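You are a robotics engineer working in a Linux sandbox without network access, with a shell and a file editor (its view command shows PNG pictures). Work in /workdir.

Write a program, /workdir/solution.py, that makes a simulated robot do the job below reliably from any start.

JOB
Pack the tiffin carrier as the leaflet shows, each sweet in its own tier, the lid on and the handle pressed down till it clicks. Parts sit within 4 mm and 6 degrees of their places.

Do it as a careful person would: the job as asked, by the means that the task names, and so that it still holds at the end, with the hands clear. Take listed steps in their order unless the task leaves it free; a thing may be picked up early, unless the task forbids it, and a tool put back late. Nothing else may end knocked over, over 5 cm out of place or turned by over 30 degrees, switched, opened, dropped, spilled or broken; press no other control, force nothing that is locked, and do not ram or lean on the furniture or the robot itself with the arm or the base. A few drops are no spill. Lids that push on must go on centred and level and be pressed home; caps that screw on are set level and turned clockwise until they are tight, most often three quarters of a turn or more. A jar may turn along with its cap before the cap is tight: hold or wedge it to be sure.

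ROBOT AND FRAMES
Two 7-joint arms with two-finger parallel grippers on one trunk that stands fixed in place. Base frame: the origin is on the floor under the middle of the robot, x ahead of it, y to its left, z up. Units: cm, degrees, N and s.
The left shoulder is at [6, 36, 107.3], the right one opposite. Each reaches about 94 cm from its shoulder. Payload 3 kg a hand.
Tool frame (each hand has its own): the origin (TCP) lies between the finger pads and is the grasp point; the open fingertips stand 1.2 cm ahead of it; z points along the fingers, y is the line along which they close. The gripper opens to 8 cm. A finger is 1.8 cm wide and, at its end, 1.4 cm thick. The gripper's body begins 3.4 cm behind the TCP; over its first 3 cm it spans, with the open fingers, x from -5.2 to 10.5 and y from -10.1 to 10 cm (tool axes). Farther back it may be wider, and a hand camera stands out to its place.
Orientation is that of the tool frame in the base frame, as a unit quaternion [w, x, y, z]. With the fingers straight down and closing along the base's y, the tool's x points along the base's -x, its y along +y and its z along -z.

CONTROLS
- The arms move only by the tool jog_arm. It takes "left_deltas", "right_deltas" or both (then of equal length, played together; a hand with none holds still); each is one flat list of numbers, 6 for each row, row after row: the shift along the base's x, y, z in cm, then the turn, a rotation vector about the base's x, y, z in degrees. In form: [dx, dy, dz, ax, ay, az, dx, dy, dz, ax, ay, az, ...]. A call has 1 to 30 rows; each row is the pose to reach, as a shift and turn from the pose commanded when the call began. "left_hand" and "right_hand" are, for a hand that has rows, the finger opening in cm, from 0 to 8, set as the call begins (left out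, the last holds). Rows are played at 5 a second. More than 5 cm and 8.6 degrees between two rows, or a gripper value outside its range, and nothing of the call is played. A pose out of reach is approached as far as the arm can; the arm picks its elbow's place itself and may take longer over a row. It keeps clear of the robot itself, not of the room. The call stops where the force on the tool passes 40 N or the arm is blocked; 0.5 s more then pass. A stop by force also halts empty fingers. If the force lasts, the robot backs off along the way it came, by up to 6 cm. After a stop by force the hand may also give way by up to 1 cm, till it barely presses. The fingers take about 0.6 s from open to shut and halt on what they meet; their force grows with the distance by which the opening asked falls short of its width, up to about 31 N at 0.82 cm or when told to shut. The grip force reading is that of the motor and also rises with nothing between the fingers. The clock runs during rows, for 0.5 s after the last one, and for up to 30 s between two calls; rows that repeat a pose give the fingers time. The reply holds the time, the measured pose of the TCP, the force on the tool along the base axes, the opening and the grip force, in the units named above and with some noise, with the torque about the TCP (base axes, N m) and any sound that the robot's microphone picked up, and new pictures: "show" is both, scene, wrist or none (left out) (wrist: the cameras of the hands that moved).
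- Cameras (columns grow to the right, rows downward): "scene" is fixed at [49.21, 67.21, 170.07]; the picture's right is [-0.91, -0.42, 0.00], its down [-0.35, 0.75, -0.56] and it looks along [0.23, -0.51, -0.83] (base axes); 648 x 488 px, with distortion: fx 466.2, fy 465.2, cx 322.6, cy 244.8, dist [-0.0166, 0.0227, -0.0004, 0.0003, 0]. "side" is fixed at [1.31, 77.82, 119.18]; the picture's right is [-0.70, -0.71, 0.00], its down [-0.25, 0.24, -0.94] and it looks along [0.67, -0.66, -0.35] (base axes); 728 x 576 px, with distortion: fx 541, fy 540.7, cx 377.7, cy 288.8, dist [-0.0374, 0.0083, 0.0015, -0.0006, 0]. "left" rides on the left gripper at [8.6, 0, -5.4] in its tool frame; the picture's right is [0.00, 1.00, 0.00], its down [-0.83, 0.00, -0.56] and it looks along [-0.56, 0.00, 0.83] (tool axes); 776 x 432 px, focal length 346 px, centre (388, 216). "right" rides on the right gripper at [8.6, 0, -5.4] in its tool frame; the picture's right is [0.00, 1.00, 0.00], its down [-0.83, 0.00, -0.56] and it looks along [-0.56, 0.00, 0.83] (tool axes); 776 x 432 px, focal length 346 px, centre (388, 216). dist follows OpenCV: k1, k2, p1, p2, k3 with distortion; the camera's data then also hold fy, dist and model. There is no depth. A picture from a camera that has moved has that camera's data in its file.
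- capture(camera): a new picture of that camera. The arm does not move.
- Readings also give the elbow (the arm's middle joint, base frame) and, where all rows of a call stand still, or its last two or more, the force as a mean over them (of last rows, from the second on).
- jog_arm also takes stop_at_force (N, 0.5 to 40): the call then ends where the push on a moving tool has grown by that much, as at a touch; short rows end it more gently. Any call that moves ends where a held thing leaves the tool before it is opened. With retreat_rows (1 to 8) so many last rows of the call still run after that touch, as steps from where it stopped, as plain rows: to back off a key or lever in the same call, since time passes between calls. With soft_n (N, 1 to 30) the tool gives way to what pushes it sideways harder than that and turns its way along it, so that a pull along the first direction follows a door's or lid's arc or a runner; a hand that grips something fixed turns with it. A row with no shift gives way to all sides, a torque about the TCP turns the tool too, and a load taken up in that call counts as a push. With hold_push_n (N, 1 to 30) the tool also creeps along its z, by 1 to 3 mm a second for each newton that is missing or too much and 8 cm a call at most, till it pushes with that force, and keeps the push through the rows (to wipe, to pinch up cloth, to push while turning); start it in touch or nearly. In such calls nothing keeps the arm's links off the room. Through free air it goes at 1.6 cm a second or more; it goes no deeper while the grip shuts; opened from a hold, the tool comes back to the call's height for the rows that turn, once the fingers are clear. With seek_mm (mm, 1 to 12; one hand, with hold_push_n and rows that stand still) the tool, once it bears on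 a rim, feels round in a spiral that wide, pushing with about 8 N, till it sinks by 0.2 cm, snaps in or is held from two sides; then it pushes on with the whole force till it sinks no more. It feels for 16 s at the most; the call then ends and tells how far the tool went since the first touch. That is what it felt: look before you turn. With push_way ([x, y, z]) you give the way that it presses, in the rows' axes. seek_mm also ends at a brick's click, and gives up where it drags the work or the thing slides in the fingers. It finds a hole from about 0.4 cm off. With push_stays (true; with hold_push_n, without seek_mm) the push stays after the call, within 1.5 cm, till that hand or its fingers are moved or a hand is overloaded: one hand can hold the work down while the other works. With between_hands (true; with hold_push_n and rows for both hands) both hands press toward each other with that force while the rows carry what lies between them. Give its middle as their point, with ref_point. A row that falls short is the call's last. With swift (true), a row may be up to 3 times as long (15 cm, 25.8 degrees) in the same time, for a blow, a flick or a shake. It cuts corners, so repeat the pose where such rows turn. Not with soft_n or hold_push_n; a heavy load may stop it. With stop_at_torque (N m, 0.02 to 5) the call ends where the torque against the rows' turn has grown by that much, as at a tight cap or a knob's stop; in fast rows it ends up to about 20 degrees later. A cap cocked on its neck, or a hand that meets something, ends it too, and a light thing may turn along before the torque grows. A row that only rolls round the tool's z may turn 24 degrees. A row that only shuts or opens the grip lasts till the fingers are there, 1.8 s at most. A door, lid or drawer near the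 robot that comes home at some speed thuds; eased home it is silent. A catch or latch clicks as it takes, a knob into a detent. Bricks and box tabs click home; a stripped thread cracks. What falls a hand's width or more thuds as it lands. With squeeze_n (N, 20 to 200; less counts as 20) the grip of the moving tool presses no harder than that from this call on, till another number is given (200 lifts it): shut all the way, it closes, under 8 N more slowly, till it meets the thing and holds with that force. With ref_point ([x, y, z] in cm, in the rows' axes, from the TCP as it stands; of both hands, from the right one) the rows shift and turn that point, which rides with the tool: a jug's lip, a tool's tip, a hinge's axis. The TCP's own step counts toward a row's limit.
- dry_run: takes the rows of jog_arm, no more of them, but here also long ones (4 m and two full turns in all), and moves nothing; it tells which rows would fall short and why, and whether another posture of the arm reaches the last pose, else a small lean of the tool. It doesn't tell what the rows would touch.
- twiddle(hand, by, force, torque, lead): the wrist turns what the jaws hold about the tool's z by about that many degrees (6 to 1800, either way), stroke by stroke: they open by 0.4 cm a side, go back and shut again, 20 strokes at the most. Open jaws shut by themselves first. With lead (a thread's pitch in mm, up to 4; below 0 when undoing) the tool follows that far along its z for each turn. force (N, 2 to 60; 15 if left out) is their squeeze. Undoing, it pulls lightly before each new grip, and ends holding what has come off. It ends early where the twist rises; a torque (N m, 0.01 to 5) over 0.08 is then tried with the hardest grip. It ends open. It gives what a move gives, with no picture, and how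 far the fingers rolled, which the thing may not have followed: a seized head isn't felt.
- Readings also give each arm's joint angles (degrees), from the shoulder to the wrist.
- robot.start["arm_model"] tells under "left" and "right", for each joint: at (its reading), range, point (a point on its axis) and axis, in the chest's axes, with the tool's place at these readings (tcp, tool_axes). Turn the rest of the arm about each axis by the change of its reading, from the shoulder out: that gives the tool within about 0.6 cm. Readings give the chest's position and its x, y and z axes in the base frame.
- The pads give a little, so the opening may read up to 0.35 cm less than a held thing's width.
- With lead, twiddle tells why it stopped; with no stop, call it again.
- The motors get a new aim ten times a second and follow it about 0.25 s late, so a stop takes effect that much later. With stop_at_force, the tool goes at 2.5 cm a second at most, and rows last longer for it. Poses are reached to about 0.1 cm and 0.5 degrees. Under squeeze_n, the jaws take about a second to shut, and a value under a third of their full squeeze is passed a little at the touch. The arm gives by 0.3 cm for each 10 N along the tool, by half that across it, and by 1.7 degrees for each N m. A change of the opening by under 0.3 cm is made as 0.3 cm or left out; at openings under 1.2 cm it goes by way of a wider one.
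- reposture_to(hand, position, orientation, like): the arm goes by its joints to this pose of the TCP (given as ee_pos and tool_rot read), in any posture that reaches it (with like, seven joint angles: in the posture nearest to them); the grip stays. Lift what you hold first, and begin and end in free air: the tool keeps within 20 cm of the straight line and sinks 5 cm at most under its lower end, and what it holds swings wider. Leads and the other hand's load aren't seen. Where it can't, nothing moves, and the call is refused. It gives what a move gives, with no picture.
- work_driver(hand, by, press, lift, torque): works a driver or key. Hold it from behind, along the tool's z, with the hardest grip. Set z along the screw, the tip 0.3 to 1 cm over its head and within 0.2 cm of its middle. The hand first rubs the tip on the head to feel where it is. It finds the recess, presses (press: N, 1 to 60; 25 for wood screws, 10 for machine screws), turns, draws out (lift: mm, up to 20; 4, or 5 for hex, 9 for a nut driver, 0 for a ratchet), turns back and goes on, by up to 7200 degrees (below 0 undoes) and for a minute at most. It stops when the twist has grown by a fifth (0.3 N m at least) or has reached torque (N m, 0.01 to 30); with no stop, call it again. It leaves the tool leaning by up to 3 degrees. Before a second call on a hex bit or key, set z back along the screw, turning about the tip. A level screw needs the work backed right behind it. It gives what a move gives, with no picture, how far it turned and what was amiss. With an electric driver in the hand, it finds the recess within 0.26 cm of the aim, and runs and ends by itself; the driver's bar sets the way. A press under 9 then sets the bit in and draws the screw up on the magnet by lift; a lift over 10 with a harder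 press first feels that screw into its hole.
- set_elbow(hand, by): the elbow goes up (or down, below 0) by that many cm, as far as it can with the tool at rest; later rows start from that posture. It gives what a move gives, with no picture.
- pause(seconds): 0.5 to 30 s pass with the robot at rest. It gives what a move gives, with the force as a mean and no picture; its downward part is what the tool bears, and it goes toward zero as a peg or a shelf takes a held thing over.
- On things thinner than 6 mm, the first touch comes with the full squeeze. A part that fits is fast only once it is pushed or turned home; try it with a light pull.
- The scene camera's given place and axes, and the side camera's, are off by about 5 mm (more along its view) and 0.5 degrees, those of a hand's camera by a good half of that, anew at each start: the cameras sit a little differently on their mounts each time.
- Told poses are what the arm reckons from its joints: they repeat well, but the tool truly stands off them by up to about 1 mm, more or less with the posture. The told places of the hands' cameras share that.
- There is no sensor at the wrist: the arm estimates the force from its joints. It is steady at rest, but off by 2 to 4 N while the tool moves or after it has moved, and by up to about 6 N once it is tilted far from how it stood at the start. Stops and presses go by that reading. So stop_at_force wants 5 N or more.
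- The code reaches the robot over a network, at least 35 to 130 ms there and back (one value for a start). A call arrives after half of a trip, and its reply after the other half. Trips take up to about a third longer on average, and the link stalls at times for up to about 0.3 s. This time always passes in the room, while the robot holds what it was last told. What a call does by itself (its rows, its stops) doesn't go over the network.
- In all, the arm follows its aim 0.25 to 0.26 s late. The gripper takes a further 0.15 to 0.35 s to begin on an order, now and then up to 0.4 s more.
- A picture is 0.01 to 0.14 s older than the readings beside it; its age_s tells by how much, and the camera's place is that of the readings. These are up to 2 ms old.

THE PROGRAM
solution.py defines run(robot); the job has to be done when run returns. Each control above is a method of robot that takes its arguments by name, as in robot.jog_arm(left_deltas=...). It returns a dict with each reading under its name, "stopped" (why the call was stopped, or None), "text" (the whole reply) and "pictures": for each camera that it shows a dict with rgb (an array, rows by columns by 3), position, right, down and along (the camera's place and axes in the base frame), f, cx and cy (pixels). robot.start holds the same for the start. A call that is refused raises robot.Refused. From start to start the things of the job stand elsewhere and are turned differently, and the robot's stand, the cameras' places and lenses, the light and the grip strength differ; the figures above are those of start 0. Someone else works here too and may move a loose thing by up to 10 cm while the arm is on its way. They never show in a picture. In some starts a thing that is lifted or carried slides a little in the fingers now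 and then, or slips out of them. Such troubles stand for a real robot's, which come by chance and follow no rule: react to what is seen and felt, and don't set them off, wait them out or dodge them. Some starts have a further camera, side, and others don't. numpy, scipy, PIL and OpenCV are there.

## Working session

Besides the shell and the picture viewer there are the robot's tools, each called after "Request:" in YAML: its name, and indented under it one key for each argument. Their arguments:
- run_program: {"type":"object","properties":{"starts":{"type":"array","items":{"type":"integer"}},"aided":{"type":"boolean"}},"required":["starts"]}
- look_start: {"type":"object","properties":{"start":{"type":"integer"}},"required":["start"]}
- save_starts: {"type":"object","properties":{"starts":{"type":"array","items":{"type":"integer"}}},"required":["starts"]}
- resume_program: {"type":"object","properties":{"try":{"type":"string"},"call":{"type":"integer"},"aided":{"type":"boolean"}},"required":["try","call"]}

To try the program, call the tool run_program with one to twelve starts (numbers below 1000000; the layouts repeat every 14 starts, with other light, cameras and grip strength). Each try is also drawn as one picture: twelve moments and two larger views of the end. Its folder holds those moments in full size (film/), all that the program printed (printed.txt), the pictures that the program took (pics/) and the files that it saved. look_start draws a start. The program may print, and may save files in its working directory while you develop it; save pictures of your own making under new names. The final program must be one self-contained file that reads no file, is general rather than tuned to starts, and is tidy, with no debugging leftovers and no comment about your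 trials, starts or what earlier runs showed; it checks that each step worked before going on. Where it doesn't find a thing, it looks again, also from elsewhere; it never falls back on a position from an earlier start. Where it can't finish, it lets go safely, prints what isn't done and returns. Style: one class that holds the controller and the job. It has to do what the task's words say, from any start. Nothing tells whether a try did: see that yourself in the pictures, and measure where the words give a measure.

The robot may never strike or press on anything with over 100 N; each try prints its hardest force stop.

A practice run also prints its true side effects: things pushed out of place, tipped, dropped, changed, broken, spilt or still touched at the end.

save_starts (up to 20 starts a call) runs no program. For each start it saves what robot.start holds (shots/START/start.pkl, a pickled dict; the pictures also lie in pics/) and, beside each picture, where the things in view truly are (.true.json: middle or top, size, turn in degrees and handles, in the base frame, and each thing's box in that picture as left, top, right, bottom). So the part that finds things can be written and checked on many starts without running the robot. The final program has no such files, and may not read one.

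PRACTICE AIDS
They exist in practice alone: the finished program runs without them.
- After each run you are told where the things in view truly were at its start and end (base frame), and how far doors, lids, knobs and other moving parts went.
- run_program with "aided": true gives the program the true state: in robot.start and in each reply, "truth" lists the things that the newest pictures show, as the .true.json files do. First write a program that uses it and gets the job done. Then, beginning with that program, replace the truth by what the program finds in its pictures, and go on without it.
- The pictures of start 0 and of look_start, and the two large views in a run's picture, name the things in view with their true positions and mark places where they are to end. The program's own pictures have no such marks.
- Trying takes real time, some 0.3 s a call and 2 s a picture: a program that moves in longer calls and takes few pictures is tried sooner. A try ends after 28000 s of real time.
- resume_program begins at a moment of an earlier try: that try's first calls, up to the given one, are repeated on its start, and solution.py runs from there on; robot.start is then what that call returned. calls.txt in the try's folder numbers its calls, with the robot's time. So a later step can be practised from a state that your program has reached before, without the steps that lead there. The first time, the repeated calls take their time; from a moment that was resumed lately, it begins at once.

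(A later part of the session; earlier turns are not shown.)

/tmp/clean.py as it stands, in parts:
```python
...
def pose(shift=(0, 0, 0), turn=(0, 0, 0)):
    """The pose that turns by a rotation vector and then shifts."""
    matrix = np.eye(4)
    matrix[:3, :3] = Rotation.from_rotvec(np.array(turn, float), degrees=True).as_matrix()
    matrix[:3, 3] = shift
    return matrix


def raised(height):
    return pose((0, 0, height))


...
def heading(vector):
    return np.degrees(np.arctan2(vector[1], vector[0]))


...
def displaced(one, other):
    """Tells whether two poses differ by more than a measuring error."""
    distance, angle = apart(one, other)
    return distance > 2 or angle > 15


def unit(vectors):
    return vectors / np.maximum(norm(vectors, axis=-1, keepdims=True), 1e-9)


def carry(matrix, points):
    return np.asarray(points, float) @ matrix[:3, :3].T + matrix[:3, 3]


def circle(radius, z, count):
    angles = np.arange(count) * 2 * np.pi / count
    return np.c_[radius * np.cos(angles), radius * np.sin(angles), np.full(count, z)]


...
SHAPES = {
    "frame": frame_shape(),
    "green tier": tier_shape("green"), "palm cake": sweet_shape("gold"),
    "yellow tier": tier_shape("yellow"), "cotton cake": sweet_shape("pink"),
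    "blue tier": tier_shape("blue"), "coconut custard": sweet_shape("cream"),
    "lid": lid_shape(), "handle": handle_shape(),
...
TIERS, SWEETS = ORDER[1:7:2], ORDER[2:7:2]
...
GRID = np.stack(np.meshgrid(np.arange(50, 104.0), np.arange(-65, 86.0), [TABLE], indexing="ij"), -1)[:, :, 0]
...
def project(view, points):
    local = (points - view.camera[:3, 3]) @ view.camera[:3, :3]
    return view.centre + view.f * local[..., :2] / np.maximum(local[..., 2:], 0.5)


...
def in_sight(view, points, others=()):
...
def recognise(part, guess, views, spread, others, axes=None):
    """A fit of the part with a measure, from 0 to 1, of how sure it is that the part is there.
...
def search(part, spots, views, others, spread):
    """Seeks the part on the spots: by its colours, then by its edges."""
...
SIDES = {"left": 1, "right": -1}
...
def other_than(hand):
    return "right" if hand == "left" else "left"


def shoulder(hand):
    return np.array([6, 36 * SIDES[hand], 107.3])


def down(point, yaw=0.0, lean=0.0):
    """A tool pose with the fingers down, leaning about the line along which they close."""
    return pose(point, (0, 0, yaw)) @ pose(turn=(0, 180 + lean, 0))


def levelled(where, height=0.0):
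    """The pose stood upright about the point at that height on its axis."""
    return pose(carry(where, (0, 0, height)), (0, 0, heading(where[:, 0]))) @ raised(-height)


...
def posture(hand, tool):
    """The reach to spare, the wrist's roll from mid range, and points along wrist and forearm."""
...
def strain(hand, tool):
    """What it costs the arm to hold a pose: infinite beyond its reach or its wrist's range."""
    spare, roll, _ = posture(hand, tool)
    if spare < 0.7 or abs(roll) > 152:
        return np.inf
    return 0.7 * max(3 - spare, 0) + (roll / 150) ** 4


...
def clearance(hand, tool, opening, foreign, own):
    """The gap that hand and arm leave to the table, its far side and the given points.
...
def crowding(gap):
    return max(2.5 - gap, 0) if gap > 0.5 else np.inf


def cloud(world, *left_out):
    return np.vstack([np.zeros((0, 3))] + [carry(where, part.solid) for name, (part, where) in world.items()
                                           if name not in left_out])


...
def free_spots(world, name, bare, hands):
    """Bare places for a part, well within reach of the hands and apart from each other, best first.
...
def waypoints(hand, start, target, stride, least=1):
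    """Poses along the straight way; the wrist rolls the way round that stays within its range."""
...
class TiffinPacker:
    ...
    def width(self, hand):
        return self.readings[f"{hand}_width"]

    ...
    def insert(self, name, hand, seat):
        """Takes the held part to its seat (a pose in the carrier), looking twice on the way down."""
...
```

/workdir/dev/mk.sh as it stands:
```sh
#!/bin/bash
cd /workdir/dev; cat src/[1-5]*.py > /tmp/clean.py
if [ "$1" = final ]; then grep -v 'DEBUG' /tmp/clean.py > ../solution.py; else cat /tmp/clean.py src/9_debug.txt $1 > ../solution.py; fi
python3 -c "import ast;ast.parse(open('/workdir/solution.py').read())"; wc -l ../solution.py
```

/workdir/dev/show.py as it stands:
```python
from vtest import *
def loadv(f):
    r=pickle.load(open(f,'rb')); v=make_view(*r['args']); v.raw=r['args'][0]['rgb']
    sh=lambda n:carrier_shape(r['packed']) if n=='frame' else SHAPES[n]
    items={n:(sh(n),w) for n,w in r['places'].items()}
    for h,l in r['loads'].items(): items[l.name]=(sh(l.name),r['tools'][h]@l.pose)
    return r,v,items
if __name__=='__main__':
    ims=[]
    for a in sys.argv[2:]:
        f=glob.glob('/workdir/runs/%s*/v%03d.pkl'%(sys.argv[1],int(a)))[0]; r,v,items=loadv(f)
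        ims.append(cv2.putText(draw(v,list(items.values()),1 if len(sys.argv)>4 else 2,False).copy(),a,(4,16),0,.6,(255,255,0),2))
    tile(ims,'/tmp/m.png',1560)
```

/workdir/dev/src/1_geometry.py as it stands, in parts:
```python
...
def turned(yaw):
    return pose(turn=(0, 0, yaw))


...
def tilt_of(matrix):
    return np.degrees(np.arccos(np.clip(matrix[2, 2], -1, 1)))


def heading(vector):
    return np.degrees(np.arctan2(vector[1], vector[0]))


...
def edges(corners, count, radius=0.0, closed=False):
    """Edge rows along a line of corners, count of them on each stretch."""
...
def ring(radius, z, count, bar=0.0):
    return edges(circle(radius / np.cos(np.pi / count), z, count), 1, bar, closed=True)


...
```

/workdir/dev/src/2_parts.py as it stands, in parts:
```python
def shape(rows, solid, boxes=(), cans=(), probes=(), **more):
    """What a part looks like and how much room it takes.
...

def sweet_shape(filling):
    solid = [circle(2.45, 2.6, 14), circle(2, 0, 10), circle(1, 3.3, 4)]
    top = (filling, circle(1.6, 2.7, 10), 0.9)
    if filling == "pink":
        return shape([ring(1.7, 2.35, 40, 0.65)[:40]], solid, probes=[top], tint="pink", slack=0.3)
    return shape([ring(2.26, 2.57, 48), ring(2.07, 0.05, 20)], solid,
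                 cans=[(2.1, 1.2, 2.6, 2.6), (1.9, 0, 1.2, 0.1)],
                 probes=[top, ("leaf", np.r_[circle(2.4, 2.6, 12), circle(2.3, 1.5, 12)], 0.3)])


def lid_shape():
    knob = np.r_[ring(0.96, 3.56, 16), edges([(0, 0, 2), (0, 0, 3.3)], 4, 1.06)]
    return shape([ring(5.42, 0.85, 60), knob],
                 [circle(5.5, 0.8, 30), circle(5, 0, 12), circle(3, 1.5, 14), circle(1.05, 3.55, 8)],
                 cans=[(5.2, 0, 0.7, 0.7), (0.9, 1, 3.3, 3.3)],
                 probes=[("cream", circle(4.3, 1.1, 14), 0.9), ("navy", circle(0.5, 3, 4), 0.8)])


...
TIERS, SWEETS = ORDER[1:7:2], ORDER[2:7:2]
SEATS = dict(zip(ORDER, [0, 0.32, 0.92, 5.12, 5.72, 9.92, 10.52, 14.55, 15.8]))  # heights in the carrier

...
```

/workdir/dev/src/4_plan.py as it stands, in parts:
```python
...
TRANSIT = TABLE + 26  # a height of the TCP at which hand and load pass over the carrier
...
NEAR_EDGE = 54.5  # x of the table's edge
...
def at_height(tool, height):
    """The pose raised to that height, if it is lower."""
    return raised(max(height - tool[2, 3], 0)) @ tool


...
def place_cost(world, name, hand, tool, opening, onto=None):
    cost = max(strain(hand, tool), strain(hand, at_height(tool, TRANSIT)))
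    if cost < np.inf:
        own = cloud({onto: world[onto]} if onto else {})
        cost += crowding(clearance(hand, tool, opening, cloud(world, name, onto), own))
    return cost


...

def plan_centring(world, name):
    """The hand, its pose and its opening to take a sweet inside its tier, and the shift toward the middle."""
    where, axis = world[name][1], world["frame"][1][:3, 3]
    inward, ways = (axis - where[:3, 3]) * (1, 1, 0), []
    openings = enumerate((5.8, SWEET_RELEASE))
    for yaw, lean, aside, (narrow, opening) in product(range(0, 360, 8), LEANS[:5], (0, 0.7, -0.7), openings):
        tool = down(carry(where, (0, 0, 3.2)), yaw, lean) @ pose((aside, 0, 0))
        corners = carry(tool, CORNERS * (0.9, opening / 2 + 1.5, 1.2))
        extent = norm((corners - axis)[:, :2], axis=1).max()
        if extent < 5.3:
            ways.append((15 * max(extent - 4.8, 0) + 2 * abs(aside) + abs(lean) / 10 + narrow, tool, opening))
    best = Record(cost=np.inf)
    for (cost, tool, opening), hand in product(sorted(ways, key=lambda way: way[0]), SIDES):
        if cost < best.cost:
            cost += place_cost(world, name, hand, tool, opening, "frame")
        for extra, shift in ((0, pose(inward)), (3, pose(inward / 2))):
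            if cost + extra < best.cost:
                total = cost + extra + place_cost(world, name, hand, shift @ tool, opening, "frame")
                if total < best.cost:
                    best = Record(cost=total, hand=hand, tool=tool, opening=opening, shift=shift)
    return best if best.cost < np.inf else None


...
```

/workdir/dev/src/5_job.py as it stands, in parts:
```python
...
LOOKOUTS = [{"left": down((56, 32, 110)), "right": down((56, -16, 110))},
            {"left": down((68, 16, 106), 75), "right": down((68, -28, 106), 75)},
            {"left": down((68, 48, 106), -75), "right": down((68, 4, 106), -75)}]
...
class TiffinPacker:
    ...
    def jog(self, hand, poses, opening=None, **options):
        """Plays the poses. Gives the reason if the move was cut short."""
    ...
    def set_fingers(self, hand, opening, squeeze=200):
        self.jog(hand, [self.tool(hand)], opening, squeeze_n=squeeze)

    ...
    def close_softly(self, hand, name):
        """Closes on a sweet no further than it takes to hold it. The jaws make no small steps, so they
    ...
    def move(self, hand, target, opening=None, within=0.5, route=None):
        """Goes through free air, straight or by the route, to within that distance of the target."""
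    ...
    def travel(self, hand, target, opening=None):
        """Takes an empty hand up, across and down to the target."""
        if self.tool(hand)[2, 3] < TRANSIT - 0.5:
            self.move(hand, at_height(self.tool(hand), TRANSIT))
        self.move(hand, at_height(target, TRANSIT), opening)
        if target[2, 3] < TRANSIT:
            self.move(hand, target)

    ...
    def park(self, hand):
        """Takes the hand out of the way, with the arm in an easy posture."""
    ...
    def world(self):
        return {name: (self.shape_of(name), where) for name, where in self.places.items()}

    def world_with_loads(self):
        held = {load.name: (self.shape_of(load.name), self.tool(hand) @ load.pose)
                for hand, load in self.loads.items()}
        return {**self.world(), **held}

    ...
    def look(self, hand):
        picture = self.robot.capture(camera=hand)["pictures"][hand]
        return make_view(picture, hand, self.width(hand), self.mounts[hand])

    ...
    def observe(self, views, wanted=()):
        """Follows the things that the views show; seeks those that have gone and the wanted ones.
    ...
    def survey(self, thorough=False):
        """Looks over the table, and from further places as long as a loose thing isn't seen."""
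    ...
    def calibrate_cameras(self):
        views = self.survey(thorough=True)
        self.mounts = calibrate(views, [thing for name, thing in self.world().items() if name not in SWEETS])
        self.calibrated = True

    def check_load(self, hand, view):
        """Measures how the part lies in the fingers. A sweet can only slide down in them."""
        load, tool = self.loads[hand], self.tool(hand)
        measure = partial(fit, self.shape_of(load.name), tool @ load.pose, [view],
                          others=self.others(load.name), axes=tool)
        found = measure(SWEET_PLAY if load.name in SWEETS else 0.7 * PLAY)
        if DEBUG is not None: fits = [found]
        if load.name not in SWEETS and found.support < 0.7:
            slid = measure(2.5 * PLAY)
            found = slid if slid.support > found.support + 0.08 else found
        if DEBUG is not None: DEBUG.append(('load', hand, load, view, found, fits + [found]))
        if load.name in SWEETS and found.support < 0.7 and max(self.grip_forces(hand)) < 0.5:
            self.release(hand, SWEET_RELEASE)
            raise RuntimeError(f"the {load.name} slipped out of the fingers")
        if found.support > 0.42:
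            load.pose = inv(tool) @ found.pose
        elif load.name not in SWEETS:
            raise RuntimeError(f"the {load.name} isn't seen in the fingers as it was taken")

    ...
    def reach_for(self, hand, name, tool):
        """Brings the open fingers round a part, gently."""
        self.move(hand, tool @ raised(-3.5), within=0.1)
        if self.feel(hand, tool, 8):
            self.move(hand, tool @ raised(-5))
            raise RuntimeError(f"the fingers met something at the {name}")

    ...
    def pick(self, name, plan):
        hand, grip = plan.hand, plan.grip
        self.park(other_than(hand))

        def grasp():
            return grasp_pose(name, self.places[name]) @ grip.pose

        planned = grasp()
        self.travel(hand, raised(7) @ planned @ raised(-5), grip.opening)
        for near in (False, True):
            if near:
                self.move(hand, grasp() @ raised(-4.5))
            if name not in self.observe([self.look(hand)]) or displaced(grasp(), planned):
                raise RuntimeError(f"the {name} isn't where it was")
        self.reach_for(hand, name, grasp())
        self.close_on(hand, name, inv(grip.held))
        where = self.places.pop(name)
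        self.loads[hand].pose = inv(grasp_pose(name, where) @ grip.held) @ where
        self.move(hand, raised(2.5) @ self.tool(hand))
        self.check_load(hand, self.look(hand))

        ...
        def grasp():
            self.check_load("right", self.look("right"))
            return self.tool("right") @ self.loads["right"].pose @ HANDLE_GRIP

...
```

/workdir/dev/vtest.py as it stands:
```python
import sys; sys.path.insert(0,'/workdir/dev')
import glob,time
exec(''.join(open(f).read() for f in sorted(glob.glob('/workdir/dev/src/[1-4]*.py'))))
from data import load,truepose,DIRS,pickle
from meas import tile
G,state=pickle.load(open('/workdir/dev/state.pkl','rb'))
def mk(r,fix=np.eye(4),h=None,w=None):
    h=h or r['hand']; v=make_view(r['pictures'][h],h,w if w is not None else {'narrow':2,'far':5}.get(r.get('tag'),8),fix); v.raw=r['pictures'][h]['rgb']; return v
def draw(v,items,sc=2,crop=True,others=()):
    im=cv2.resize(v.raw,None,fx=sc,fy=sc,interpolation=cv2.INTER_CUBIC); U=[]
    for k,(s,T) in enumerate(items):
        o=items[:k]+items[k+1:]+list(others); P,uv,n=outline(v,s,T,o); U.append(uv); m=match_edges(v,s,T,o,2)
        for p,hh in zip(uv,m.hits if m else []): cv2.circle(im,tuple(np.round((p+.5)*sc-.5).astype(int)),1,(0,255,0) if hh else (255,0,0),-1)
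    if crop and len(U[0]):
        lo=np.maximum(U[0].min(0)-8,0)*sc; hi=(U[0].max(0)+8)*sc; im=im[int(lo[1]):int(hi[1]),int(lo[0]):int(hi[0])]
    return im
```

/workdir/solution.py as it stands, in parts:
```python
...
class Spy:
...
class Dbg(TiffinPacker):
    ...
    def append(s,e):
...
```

```bash
cd /workdir/dev
cat > /tmp/s.py <<'E'
import sys; sys.path.insert(0,'/workdir/dev')
from show import *
ims=[]
for f in ['045_start105/v031','045_start103/v309','045_start103/v311']:
    r,v,items=loadv('/workdir/runs/%s.pkl'%f); ims.append(cv2.resize(draw(v,list(items.values()),1,False),None,fx=.66,fy=.66,interpolation=cv2.INTER_AREA))
    p,w=items['frame']; o=[x for n,x in items.items() if n!='frame']
    fd=recognise(p,w,[v],(0.5,0.5,0.02,0.05,0.05,3),o)
    print(f,in_sight(v,carry(w,p.solid),o).sum(),len(p.solid),fd.seen,round(fd.support,2),round(fd.sure,2))
cv2.imwrite('/tmp/m.png',np.hstack(ims)[...,::-1])
E
OMP_NUM_THREADS=1 python /tmp/s.py; grep -n "PICK.*lid" ../runs/045_start103/log.txt
```

```text
045_start105/v031 48 159 36 0.94 0.94
045_start103/v309 8 475 38 0.39 0.39
045_start103/v311 44 475 58 0.62 0.62
148:PICK c290 lid left cost 3.7 lean 30 yaw 217.5 slant 0 from [90.69 50.73 72.06] to [66.92 59.82 86.55]
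163:PICK c323 lid left cost 0.0 lean 0 yaw 232.5 slant 0 from [70.89 36.11 72.03] to [66.84 59.84 86.55]
```

View /tmp/m.png

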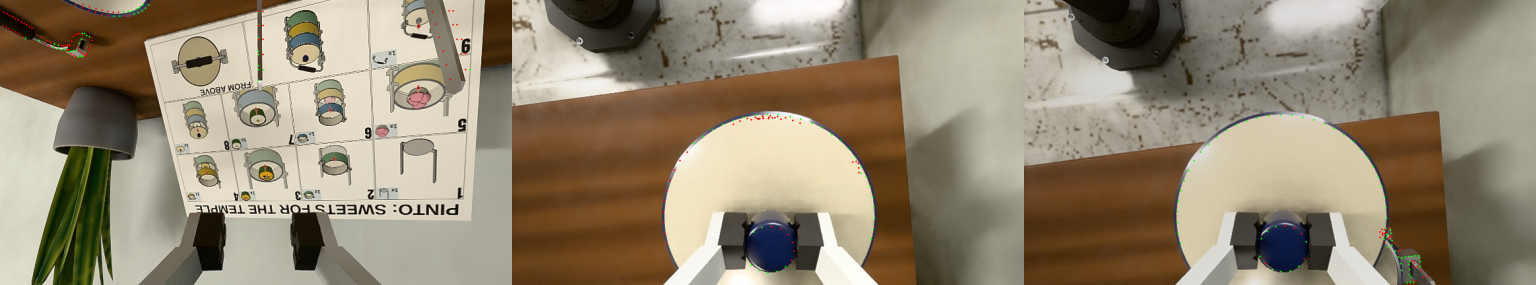

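```bash
cd /workdir/dev; cp -r src src_038; python - <<'E'
import re
p='src/4_plan.py'; s=open(p).read()
s=s.replace('''def plan_centring(world, name):''','''def plan_vantage(world, name, view, tool, held):
    """A pose near the tool's from which its camera sees the part past what is held, with that over the table."""
    part, where = world[name]

    def cost(target):
        shown = in_sight(view, carry(tool @ inv(target) @ where, part.solid), held).sum()
        outside = max(NEAR_EDGE + 8 - target[0, 3], target[1, 3] - 70, 0) * len(held)
        return place_cost(world, None, view.hand, target, 8) + outside - min(shown, 160) / 8

    shifts = np.r_[circle(8, 0, 12), circle(15, 0, 12)]
    return min((at_height(pose(shift) @ tool, TRANSIT) for shift in shifts), key=cost)


def plan_centring(world, name):''')
open(p,'w').write(s)
E
grep -n "DEBUG" src/5_job.py | cut -c1-150; grep -n -A14 "def feel" src/5_job.py | head -40; grep -n -A26 "def insert" src/5_job.py
```

```text
75:            if DEBUG is not None: DEBUG.append(('note', '   closed', opening, self.width(hand)))
221:        if DEBUG is not None: fits = [found]
225:        if DEBUG is not None: DEBUG.append(('load', hand, load, view, found, fits + [found]))
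301:        if DEBUG is not None: DEBUG.append(('lower', hand, tool))
384:        if DEBUG is not None: DEBUG.append(('seat', name, view, where, seat, turn))
475:            if DEBUG is not None: DEBUG.append(('note', 'TROUBLE c%d' % self.robot.calls, trouble))
81:    def feel(self, hand, target, force, stride=0.5):
82-        """Goes toward the target until something resists with that force; tells whether it did."""
83-        return bool(self.jog(hand, waypoints(hand, self.tool(hand), target, stride), stop_at_force=force))
84-
85-    def move(self, hand, target, opening=None, within=0.5, route=None):
86-        """Goes through free air, straight or by the route, to within that distance of the target."""
87-        route = route or partial(waypoints, hand, stride=2.8 if hand in self.loads else 4.5)
88-        for _ in range(4):
89-            stopped = self.jog(hand, route(self.tool(hand), target), opening)
90-            if stopped and "left the tool" not in stopped:
91-                raise RuntimeError(f"the {hand} arm was {stopped}")
92-            if stopped and hand in self.loads:
93-                self.check_load(hand, self.look(hand))
94-            distance, angle = apart(self.tool(hand), target)
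95-            if distance < within and angle < 5 * within:
343:    def insert(self, name, hand, seat):
344-        """Takes the held part to its seat (a pose in the carrier), looking twice on the way down."""
345-        site = self.places["frame"]
346-        last = TIP - 2.8 if name in TIERS else SEATS[name] + 5.5 if name in SWEETS else TIP + 0.8
347-
348-        def above(height):
349-            return raised(height - SEATS[name]) @ self.holding(hand, self.places["frame"] @ seat)
350-
351-        self.convey(hand, above(TIP + 2.5))
352-        for height in (TIP + 2.5, last):
353-            self.move(hand, above(height), within=0.15)
354-            view = self.look(hand)
355-            self.check_load(hand, view)
356-            seen = self.observe([view])
357-            if "frame" not in seen and height != last:  # the load may hide it
358-                self.move(hand, pose(9 * unit((shoulder(hand) - site[:3, 3]) * (1, 1, 0))) @ self.tool(hand))
359-                seen = self.observe([self.look(hand)])
360-            if "frame" not in seen and height != last or displaced(self.places["frame"], site):
361-                raise RuntimeError("the carrier isn't where it was")
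362-            self.move(hand, above(height), within=0.06)
363-        self.clicked = False
364-        if not self.lower(hand, self.places["frame"] @ seat):
365-            raise RuntimeError(f"the {name} doesn't go down all the way")
366-        self.release(hand, SWEET_RELEASE if name in SWEETS else 2.2 if name in TIERS else 4)
367-        self.places[name] = self.places["frame"] @ seat
368-
369-    def inspect(self, name, hand):
```

```bash
cd /workdir/dev; python - <<'E'
p='src/5_job.py'; s=open(p).read()
def rep(a,b):
    global s
    assert s.count(a)==1,(s.count(a),a); s=s.replace(a,b)
rep('''    def feel(self, hand, target, force, stride=0.5):
        """Goes toward the target until something resists with that force; tells whether it did."""
        return bool(self.jog(hand, waypoints(hand, self.tool(hand), target, stride), stop_at_force=force))
''','''    def false_alarm(self, hand, stopped):
        """Tells whether a move was stopped for a lost load, though the hand holds what it should."""
        if "left the tool" in stopped and hand in self.loads:
            self.check_load(hand, self.look(hand))
        return "left the tool" in stopped

    def feel(self, hand, target, force, stride=0.5):
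        """Goes toward the target until something resists with that force; tells whether it did."""
        for _ in range(3):
            stopped = self.jog(hand, waypoints(hand, self.tool(hand), target, stride), stop_at_force=force)
            if not self.false_alarm(hand, stopped):
                break
        return bool(stopped)
''')
rep('''            if stopped and "left the tool" not in stopped:
                raise RuntimeError(f"the {hand} arm was {stopped}")
            if stopped and hand in self.loads:
                self.check_load(hand, self.look(hand))
''','''            if stopped and not self.false_alarm(hand, stopped):
                raise RuntimeError(f"the {hand} arm was {stopped}")
''')
rep('''        """Takes an empty hand up, across and down to the target."""''','''        """Takes the hand up, across and down to the target."""''')
rep('''    def check_load(self, hand, view):''','''    def check_place(self, name, view):
        """Makes sure that a part stands where it was seen last, from elsewhere if the view doesn't show it."""
        hand, where = view.hand, self.places[name]
        tool, seen = self.tool(hand), self.observe([view])
        if name not in seen:
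            held = [thing for other, thing in self.world_with_loads().items() if other not in self.places]
            self.travel(hand, plan_vantage(self.world(), name, view, tool, held))
            seen = self.observe([self.look(hand)])
        if name not in seen or displaced(self.places[name], where):
            raise RuntimeError(f"the {name} isn't where it was")
        if displaced(self.tool(hand), tool):
            self.travel(hand, tool)

    def check_load(self, hand, view):''')
rep('''        planned = grasp()
        self.travel(hand, raised(7) @ planned @ raised(-5), grip.opening)
        for near in (False, True):
            if near:
                self.move(hand, grasp() @ raised(-4.5))
            if name not in self.observe([self.look(hand)]) or displaced(grasp(), planned):
                raise RuntimeError(f"the {name} isn't where it was")
''','''        self.travel(hand, raised(7) @ grasp() @ raised(-5), grip.opening)
        self.check_place(name, self.look(hand))
        self.move(hand, grasp() @ raised(-4.5))
        self.check_place(name, self.look(hand))
''')
rep('''            seen = self.observe([view])
            if "frame" not in seen and height != last:  # the load may hide it
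                self.move(hand, pose(9 * unit((shoulder(hand) - site[:3, 3]) * (1, 1, 0))) @ self.tool(hand))
                seen = self.observe([self.look(hand)])
            if "frame" not in seen and height != last or displaced(self.places["frame"], site):
                raise RuntimeError("the carrier isn't where it was")
''','''            if height != last:
                self.check_place("frame", view)
            elif "frame" in self.observe([view]) and displaced(self.places["frame"], site):
                raise RuntimeError("the frame isn't where it was")
''')
open(p,'w').write(s)
E
cat > x_fall.txt <<'E'

def run(robot):
    global DEBUG
    DEBUG=job=Dbg(Spy(robot))
    try:
        job.calibrate_cameras(); job.survey()
        for name in SWEETS:
            world=job.world(); where=levelled(job.places[name],2.4)
            for stage in range(2):
                best=None
                for hand in SIDES:
                    for cost,spot in free_spots(world,name,job.bare,{hand:(66,99)})[:3]:
                        for yaw in range(0,360,15):
                            if stage==0: c=carry(where,(0,0,2.68)); y0=[yaw]
                            else: c=centre; y0=[heading(axis)+180*(yaw>0)] if yaw<20 else []
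                            for y in y0:
                                for a,b in ((-30,50),(50,-30)):
                                    t0=down(c,y,a)
                                    if stage==1 and (down(c,y,b)@inv(t0))[2,:3]@axis>0: continue
                                    for y2 in range(0,360,45):
                                        t1=down(spot+(0,0,2.7),y2,b)
                                        k=cost+sum(strain(hand,t)+strain(hand,at_height(t,TRANSIT))+crowding(clearance(hand,raised(.6)@t,6.6,cloud(world,name),np.zeros((0,3)))) for t in (t0,t1))
                                        if k<np.inf and (best is None or k<best[0]): best=(k,hand,t0,t1,a)
                if best is None: print(name,stage,'no plan'); break
                k,hand,t0,t1,a=best; job.park(other_than(hand)); job.places.pop(name,None)
                job.travel(hand,raised(7)@t0@raised(-5),6.6); job.look(hand); job.move(hand,t0@raised(-4.5)); job.look(hand); job.reach_for(hand,name,t0)
                job.close_softly(hand,name); job.move(hand,raised(2.5)@t0); job.look(hand)
                job.travel(hand,raised(2.5)@t1); job.look(hand); t=job.robot.truth.get(name); print(name,stage,a,'held',t and (t['centre'],t['tilt']),t1[:3,3].round(1))
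                job.feel(hand,t1,6); job.set_fingers(hand,6.6); job.move(hand,job.tool(hand)@raised(-5)); job.look(hand)
                for lk in LOOKOUTS[:1]:
                    for h in SIDES: job.park(other_than(h)); job.travel(h,lk[h],8); job.look(h)
                job.park(other_than(hand))
                for yw in (0,60,-60):
                    job.travel(hand,down((t1[0,3]-3,t1[1,3],90),yw),8); v=job.look(hand)
                t=job.robot.truth.get(name); print('  lies',v.id,t)
                axis=(t1@inv(t0))[:3,2] if stage==0 else None
                if stage==0: axis=unit(axis*(1,1,0)); centre=np.array(t['centre'])+0.5*axis+(0,0,0.2)
                world={**world,name:(SHAPES[name],pose(np.array(t['centre'])-(0,0,1.6)))}
            job.places[name]=world[name][1]
    except Exception: print(traceback.format_exc()[-600:])
E
./mk.sh x_fall.txt
```

```text
1550 ../solution.py
```

Request:
run_program:
  starts: [5]
  aided: true

```text
start 5: the program ran to its end; ended at 109 s after 68 calls; force stops 0; side effects: none; picture: runs/046_start5/film.png
truly, at the start (base frame, cm): tiffin frame middle [81.7, 13.3, 80.7], turned 107.0 degrees; green tiffin tier middle [82.9, 34.5, 74.6], turned 5.0 degrees; palm cake middle [67.9, 6.7, 73.6], turned 141.0 degrees; yellow tiffin tier middle [64.1, 23.4, 74.6], turned -36.0 degrees; cotton cake middle [57.7, -11.5, 73.6], turned -47.0 degrees; blue tiffin tier middle [79.2, -12.7, 74.6], turned -88.0 degrees; coconut custard middle [60.8, -22.6, 74.1], turned 69.0 degrees; tiffin lid middle [90.7, 50.8, 73.8], turned 180.0 degrees; tiffin handle middle [79.6, -30.0, 73.3], turned -148.0 degrees; sweets board middle [64.5, -10.0, 72.4], turned -90.0 degrees
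truly, at the end (base frame, cm): tiffin frame middle [81.7, 13.3, 80.7], turned 107.0 degrees; green tiffin tier middle [82.9, 34.5, 74.6], turned 5.0 degrees; palm cake middle [72.1, 46.3, 74.4], turned -96.0 degrees; yellow tiffin tier middle [64.1, 23.4, 74.6], turned -36.0 degrees; cotton cake middle [57.7, -11.5, 73.6], turned -47.0 degrees; blue tiffin tier middle [79.2, -12.7, 74.6], turned -88.0 degrees; coconut custard middle [60.8, -22.6, 74.1], turned 69.0 degrees; tiffin lid middle [90.7, 50.8, 73.8], turned 180.0 degrees; tiffin handle middle [79.6, -30.0, 73.3], turned -148.0 degrees
palm cake 0 50 held ([71.7, 46.0, 77.2], 80) [71.  46.  74.7]
  lies 61 {'name': 'palm cake', 'centre': [72.1, 46.3, 74.4], 'size': [5.0, 5.0, 3.3], 'yaw': -96.0, 'tilt': 73, 'foot_top_z': [71.0, 77.8]}
Traceback (most recent call last):
  File "solution.py", line 1536, in run
    job.travel(hand,raised(7)@t0@raised(-5),6.6); job.look(hand); job.move(hand,t0@raised(-4.5)); job.look(hand); job.reach_for(hand,name,t0)
    ~~~~~~~~~~^^^^^^^^^^^^^^^^^^^^^^^^^^^^^^^^^^
  File "solution.py", line 1040, in travel
    self.move(hand, at_height(target, TRANSIT), opening)
    ~~~~~~~~~^^^^^^^^^^^^^^^^^^^^^^^^^^^^^^^^^^^^^^^^^^^
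  File "solution.py", line 1034, in move
    raise RuntimeError(f"the {hand} arm does not get to its pose")
RuntimeError: the left arm does not get to its pose
```

```bash
cd /workdir/dev; tail -4 ../runs/046_start5/log.txt | cut -c1-420; ls ../runs/046_start5 | tr '\n' ' '; cat > /tmp/s.py <<'E'
import sys; sys.path.insert(0,'/workdir/dev')
from show import *
ims=[]; name=sys.argv[2]
for n in sys.argv[3:]:
    r,v,items=loadv('/workdir/runs/%s/v%03d.pkl'%(sys.argv[1],int(n)))
    t=r['truth'].get(name)
    if not t: continue
    c=np.array(t['centre']); p=project(v,c[None])[0]; s=int(4.2*v.f/norm(c-v.camera[:3,3]))
    im=cv2.getRectSubPix(v.raw,(2*s,2*s),tuple(map(float,p))); ims.append(cv2.putText(cv2.resize(im,(200,200)),'%s t%s'%(n,t['tilt']),(2,14),0,.5,(255,255,0),1))
while len(ims)%7: ims.append(ims[0]*0)
cv2.imwrite('/tmp/m.png',np.vstack([np.hstack(ims[i:i+7]) for i in range(0,len(ims),7)])[...,::-1])
E
cp /tmp/s.py crops.py; OMP_NUM_THREADS=1 python crops.py 046_start5 "palm cake" $(ls ../runs/046_start5 | grep -o 'v0[3-6][0-9]' | tr -d v | tail -7)
```

```text
   c65 t106 l [73.72, 46.29, 97.91] F [1.1, 0.3, 0.7] w 6.6 6.59 0.1   [-18.3, 68.8, 43.4, 26.5, -40.2, 120.1, -175.5]  as far as the arm can: row 1 (row 1: the arm is stretched; short by 0.3 cm and 5.0 degrees) right_ee_pos: [44.0, -44.02, 108.0] right_tool_rot: [0.003, -0.001, 1.0, 0.002] right_contact_force: [1.6, -0.3, -0.8] right_moment: [0.03, 0.16, 0.15] right_width: 8.
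   c66 t108 l [73.65, 46.3, 97.81] F [1.2, -0.1, 1.5] w 6.6 6.59 0.0   [-18.1, 68.9, 43.0, 26.3, -40.1, 120.3, -176.2]  as far as the arm can: row 1 (row 1: the arm is stretched; short by 0.4 cm and 4.0 degrees) right_ee_pos: [44.0, -44.02, 108.0] right_tool_rot: [0.003, -0.001, 1.0, 0.002] right_contact_force: [1.5, -0.4, -0.8] right_moment: [0.04, 0.15, 0.15] right_width: 8.
   c67 t108 l [73.58, 46.29, 97.85] F [0.5, 1.6, 1.2] w 6.6 6.59 0.1   [-18.0, 68.1, 40.6, 27.4, -37.9, 119.8, -176.9]  as far as the arm can: row 1 (row 1: the arm is stretched; short by 0.5 cm and 4.0 degrees) right_ee_pos: [44.0, -44.03, 108.0] right_tool_rot: [0.003, -0.001, 1.0, 0.002] right_contact_force: [1.1, -0.7, -0.8] right_moment: [0.09, 0.09, 0.13] right_width: 8.
   c68 t109 l [73.63, 46.21, 97.75] F [-1.2, 0.6, 0.0] w 6.6 6.59 0.0   [-16.7, 69.1, 39.4, 24.7, -37.2, 120.5, -178.2]  as far as the arm can: row 1 (row 1: the arm is stretched; short by 0.5 cm and 4.0 degrees) right_ee_pos: [44.01, -44.02, 108.0] right_tool_rot: [0.003, -0.001, 1.0, 0.002] right_contact_force: [1.3, -0.1, -0.6] right_moment: [0.02, 0.11, 0.12] right_width: 8
calls.txt film film.png log.txt pics printed.txt solution.py v002.pkl v004.pkl v006.pkl v008.pkl v011.pkl v014.pkl v016.pkl v018.pkl v023.pkl v025.pkl v033.pkl v038.pkl v042.pkl v046.pkl v049.pkl v053.pkl v057.pkl v061.pkl 
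```

View /tmp/m.png

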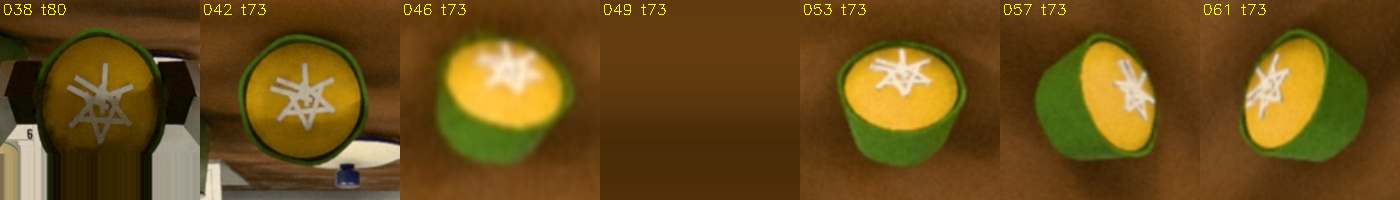

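```bash
cd /workdir/dev; python - <<'E'
p='x_fall.txt'; s=open(p).read()
s=s.replace("k=cost+sum(strain(hand,t)+","k=cost+sum(strain(hand,t)+2*max(6-posture(hand,at_height(t,TRANSIT))[0],0)+")
s=s.replace("{hand:(66,99)}","{hand:(58,99)}").replace("t1=down(spot+(0,0,2.7),y2,b)","t1=down(spot+(0,0,2.7),y2,b)")
s=s.replace("centre=np.array(t['centre'])+0.5*axis+(0,0,0.2)","centre=np.array(t['centre'])+0.6*axis+(0,0,0.25)")
s=s.replace("print('  lies',v.id,t)","print('  lies',v.id,t and (t['centre'],t['yaw'],t['tilt']),'w',wd)").replace("job.close_softly(hand,name);","job.close_softly(hand,name); wd=job.width(hand);")
s=s.replace("if stage==0: axis=unit(axis*(1,1,0));","if stage==0: print('  axis',heading(axis)); axis=unit(axis*(1,1,0));")
open(p,'w').write(s)
E
./mk.sh x_fall.txt
```

```text
1550 ../solution.py
```

Request:
run_program:
  starts: [6]
  aided: true

```text
start 6: the program ran to its end; ended at 342 s after 232 calls; force stops 0; side effects: none; picture: runs/047_start6/film.png
truly, at the start (base frame, cm): tiffin frame middle [82.7, 10.3, 80.7], turned 100.0 degrees; green tiffin tier middle [85.9, 29.7, 74.6], turned 10.0 degrees; palm cake middle [65.7, -15.0, 74.4], turned 54.0 degrees; yellow tiffin tier middle [63.2, 28.7, 74.6], turned -121.0 degrees; cotton cake middle [62.8, 12.6, 73.6], turned 58.0 degrees; blue tiffin tier middle [79.8, -13.1, 74.6], turned -164.0 degrees; coconut custard middle [66.1, 3.9, 73.6], turned -127.0 degrees; tiffin lid middle [73.9, 48.9, 73.8], turned -48.0 degrees; tiffin handle middle [81.7, -33.7, 73.3], turned 8.0 degrees; sweets board middle [65.3, -16.1, 72.4], turned -90.0 degrees
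truly, at the end (base frame, cm): tiffin frame middle [82.7, 10.3, 80.7], turned 100.0 degrees; green tiffin tier middle [85.9, 29.7, 74.6], turned 10.0 degrees; palm cake middle [60.4, 56.4, 73.6], turned 30.0 degrees; yellow tiffin tier middle [63.2, 28.7, 74.6], turned -121.0 degrees; cotton cake middle [61.1, 43.1, 74.3], turned -152.0 degrees; blue tiffin tier middle [79.8, -13.1, 74.6], turned -164.0 degrees; coconut custard middle [57.5, 10.9, 73.6], turned 29.0 degrees; tiffin lid middle [73.9, 48.9, 73.8], turned -48.0 degrees; tiffin handle middle [81.7, -33.7, 73.3], turned 8.0 degrees; sweets board middle [65.3, -16.1, 72.4], turned -90.0 degrees
palm cake 0 -30 held ([59.5, 57.4, 77.3], 80) [60.  57.  74.7]
  lies 59 ([59.4, 57.9, 74.4], 51.0, 73) w 4.5
  axis -45.00000000000002
palm cake 1 -30 held ([59.7, 57.3, 77.6], 154) [60.  57.  74.7]
  lies 101 ([60.4, 56.4, 73.6], 30.0, 180) w 4.5
cotton cake 0 50 held ([60.7, 43.2, 76.9], 80) [60.  44.  74.7]
  lies 146 ([61.1, 43.1, 74.3], -152.0, 73) w 4.54
  axis 135.0
cotton cake 1 no plan
coconut custard 0 -30 held ([58.0, 11.9, 77.0], 80) [58.  11.  74.7]
  lies 188 ([57.7, 12.4, 74.3], -177.0, 73) w 4.54
  axis -90.00000000000001
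coconut custard 1 50 held ([58.2, 10.9, 77.9], 153) [58.  11.  74.7]
  lies 232 ([57.5, 10.9, 73.6], 29.0, 180) w 4.48
```

```bash
cd /workdir/dev; R=047_start6; L() { ls ../runs/$R | grep -o '^v[0-9]*' | tr -d v | awk -v a=$1 -v b=$2 '$1+0>=a && $1+0<=b'; }; export OMP_NUM_THREADS=1
python crops.py $R "palm cake" $(L 78 101); cp /tmp/m.png /tmp/a.png; python crops.py $R "cotton cake" $(L 118 146); cp /tmp/m.png /tmp/b.png; python crops.py $R "coconut custard" $(L 165 188); cp /tmp/m.png /tmp/c.png; python - <<'E'
import cv2,numpy as np
cv2.imwrite('/tmp/m.png',np.vstack([cv2.imread('/tmp/%s.png'%k)[:200] for k in 'abc']))
E
sed -n '/^def sweet_shape/,/^def lid_shape/p' src/2_parts.py >/dev/null
```

```text
(no output)
```

View /tmp/m.png

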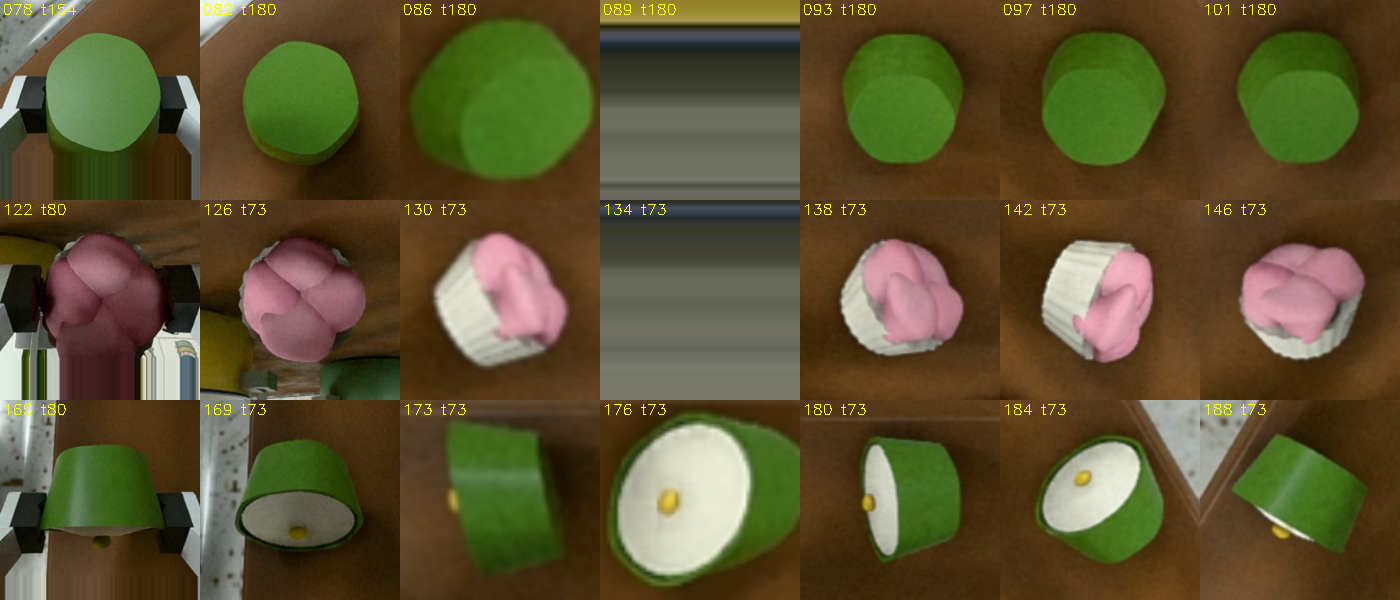

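```bash
cd /workdir/dev
python - <<'E'
def edit(p,pairs):
    s=open(p).read()
    for a,b in pairs:
        assert s.count(a)==1,(p,s.count(a),a); s=s.replace(a,b)
    open(p,'w').write(s)
edit('src/1_geometry.py',[('''def heading(vector):''','''def upright(matrix):
    return tilt_of(matrix) < 45


def heading(vector):''')])
edit('src/2_parts.py',[('''def sweet_shape(filling):
    solid = [circle(2.45, 2.6, 14), circle(2, 0, 10), circle(1, 3.3, 4)]
''','''SWEET_SOLID = np.r_[circle(2.45, 2.6, 14), circle(2, 0, 10), circle(1, 3.3, 4)]
ON_SIDE, ON_TOP = 73, 180  # the tilts at which an overturned sweet comes to rest


def tipped(tilt):
    """The pose of a sweet that touches the ground at that tilt, with its middle over the origin."""
    turn = pose(turn=(0, tilt, 0)) @ raised(-1.65)
    return raised(-carry(turn, SWEET_SOLID)[:, 2].min()) @ turn


def sweet_shape(filling):
'''),
('''[:40]], solid, probes=[top], tint="pink", slack=0.3)''','''[:40]], [SWEET_SOLID], probes=[top], tint="pink", slack=0.3)'''),
('''ring(2.07, 0.05, 20)], solid,''','''ring(2.07, 0.05, 20)], [SWEET_SOLID],'''),
('''def lid_shape():''','''def overturned_shape(cup):
    """A sweet that shows mostly its cup: of leaf, or of paper under a risen cake."""
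    rows = [ring(2.35, 2.57, 36), ring(2.0, 0.05, 36), edges([(0, 0, 0.4), (0, 0, 2.3)], 6, 2.17)]
    cans = [(2.15, 1.2, 2.55, 2.5), (1.85, 0.1, 1.2, 0.15)]
    if cup != "leaf":
        rows = [ring(1.7, 2.35, 36, 0.65)[:36], ring(1.8, 0.05, 36), edges([(0, 0, 0.3), (0, 0, 1.5)], 6, 2.0)]
        cans = [(2.05, 1.2, 2.6, 2.5), (1.7, 0.1, 1.2, 0.15)]
    lies = [turned(yaw) @ tipped(ON_SIDE) for yaw in range(0, 360, 10)] + [tipped(ON_TOP)]
    return shape(rows, [SWEET_SOLID], cans=cans, probes=[(cup, circle(1.2, 0.3, 10), 0.5)], slack=0.1, lies=lies)


def lid_shape():'''),
('''SEATS = dict(''','''OVERTURNED = dict(zip(SWEETS, map(overturned_shape, ("leaf", "cream", "leaf"))))
SEATS = dict(''')])
E
cat > t17.py <<'E'
from show import *
RUN='/workdir/runs/047_start6/'
cases=[('palm cake',-45,(42,46,51,55,59,63,65)),('palm cake',None,(82,86,93,97,101)),('cotton cake',135,(126,130,138,142,146)),('coconut custard',-90,(169,173,176,180,184,188)),('coconut custard',None,range(212,233))]
ims=[]
for name,hd,ids in cases:
    for n in ids:
        f=RUN+'v%03d.pkl'%n
        if not glob.glob(f): continue
        r,v,items=loadv(f); t=r['truth'].get(name)
        if not t or t['centre'][2]>75: continue
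        known=[x for k,x in items.items() if k!=name]
        spots=GRID[GRID[...,0]>54.5]
        for _,w in known: spots=spots[norm(spots[:,:2]-w[:2,3],axis=1)>4.5]
        t0=time.time(); up=search(SHAPES[name],spots,[v],known,(0.8,0.8,0.4,2.5,2.5,6)); lean=search(SHAPES[name],spots,[v],known,(0.8,0.8,1.2,10,10,6))
        fd=search(OVERTURNED[name],spots,[v],known,(0.8,0.8,0.4,2.5,2.5,6))
        s='%s %d d%.0f up %.2f lean %.2f over %.2f'%(name[:6],n,norm(v.camera[:3,3]-t['centre']),up.sure,lean.sure,fd.sure)
        if fd.sure: s+=' sup %.2f err %s tilt %.0f/%d head %.0f/%s'%(fd.support,(carry(fd.pose,(0,0,1.65))-t['centre']).round(1),tilt_of(fd.pose),t['tilt'],heading(fd.pose[:,2]),hd)
        print(s)
        if fd.sure: ims.append(cv2.putText(cv2.resize(draw(v,[(OVERTURNED[name],fd.pose)],3),(150,150)),str(n),(2,12),0,.45,(255,255,0),1))
while len(ims)%9: ims.append(ims[0]*0)
cv2.imwrite('/tmp/m.png',np.vstack([np.hstack(ims[i:i+9]) for i in range(0,len(ims),9)])[...,::-1])
E
OMP_NUM_THREADS=1 python t17.py
```

```text
palm c 51 d24 up 0.40 lean 0.25 over 0.84 sup 0.84 err [-0.5  0.2 -0. ] tilt 73/73 head -153/-45
palm c 55 d24 up 0.28 lean 0.19 over 0.61 sup 0.61 err [-3.  -0.5  0.2] tilt 73/73 head -170/-45
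palm c 59 d23 up 0.31 lean 0.17 over 0.61 sup 0.61 err [ 0.1 -0.3  0.5] tilt 72/73 head 116/-45
palm c 82 d15 up 0.09 lean 0.06 over 0.76 sup 0.76 err [ 0.3 -0.3  0.8] tilt 71/180 head -46/None
palm c 86 d50 up 0.22 lean 0.27 over 0.67 sup 0.67 err [-0.6 -0.6  1.4] tilt 72/180 head -142/None
palm c 93 d25 up 0.30 lean 0.29 over 0.86 sup 0.86 err [-1.   0.1  1.5] tilt 71/180 head -180/None
palm c 97 d24 up 0.08 lean 0.10 over 0.97 sup 0.97 err [-0.4 -0.3  1. ] tilt 179/180 head -121/None
palm c 101 d25 up 0.30 lean 0.28 over 0.51 sup 0.51 err [-0.1  3.1  0.8] tilt 74/180 head 86/None
cotton 126 d15 up 0.60 lean 0.72 over 0.74 sup 0.74 err [ -5.9 -24.8  -0.5] tilt 73/73 head -16/135
cotton 130 d45 up 0.20 lean 0.23 over 0.65 sup 0.67 err [ -5.2 -42.    0.1] tilt 72/73 head -16/135
cotton 138 d25 up 0.59 lean 0.93 over 0.68 sup 0.68 err [ -6.2 -14.4  -0.1] tilt 74/73 head -5/135
cotton 142 d24 up 0.18 lean 0.18 over 0.68 sup 0.68 err [-8.2  6.3  0.2] tilt 73/73 head 3/135
cotton 146 d24 up 0.78 lean 0.90 over 0.70 sup 0.70 err [-8.1  0.4 -0.3] tilt 75/73 head -2/135
coconu 169 d14 up 0.36 lean 0.34 over 0.94 sup 0.94 err [-0.1 -0.2  0.3] tilt 75/73 head -93/-90
coconu 173 d47 up 0.44 lean 0.52 over 0.83 sup 0.83 err [-0.3  0.1  0.3] tilt 71/73 head -93/-90
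coconu 176 d51 up 0.62 lean 0.83 over 0.80 sup 0.82 err [-0.2 -0.2  0.4] tilt 72/73 head -76/-90
coconu 180 d24 up 0.53 lean 0.39 over 0.90 sup 0.90 err [-0.5  0.   0.6] tilt 74/73 head -90/-90
coconu 184 d24 up 0.45 lean 0.48 over 0.99 sup 0.99 err [-0.1 -0.   0.2] tilt 75/73 head -90/-90
coconu 188 d23 up 0.24 lean 0.36 over 0.81 sup 0.81 err [-1.2  1.2  0.1] tilt 73/73 head 165/-90
coconu 213 d14 up 0.68 lean 0.48 over 0.83 sup 0.83 err [-1.2  0.9  0.4] tilt 74/180 head 104/None
coconu 217 d48 up 0.38 lean 0.44 over 0.86 sup 0.86 err [-0.4  0.9  1.4] tilt 71/180 head 114/None
coconu 220 d51 up 0.48 lean 0.47 over 0.89 sup 0.89 err [-0.2 -0.8  1. ] tilt 179/180 head 14/None
coconu 224 d25 up 0.35 lean 0.43 over 0.69 sup 0.69 err [-1.1 -1.7  0.9] tilt 74/180 head -71/None
coconu 228 d24 up 0.40 lean 0.46 over 0.35 sup 0.78 err [-4.2 -2.6  0.5] tilt 79/180 head 0/None
coconu 232 d24 up 0.27 lean 0.49 over 0.99 sup 0.99 err [-0.3  0.3  0.8] tilt 178/180 head 132/None
```

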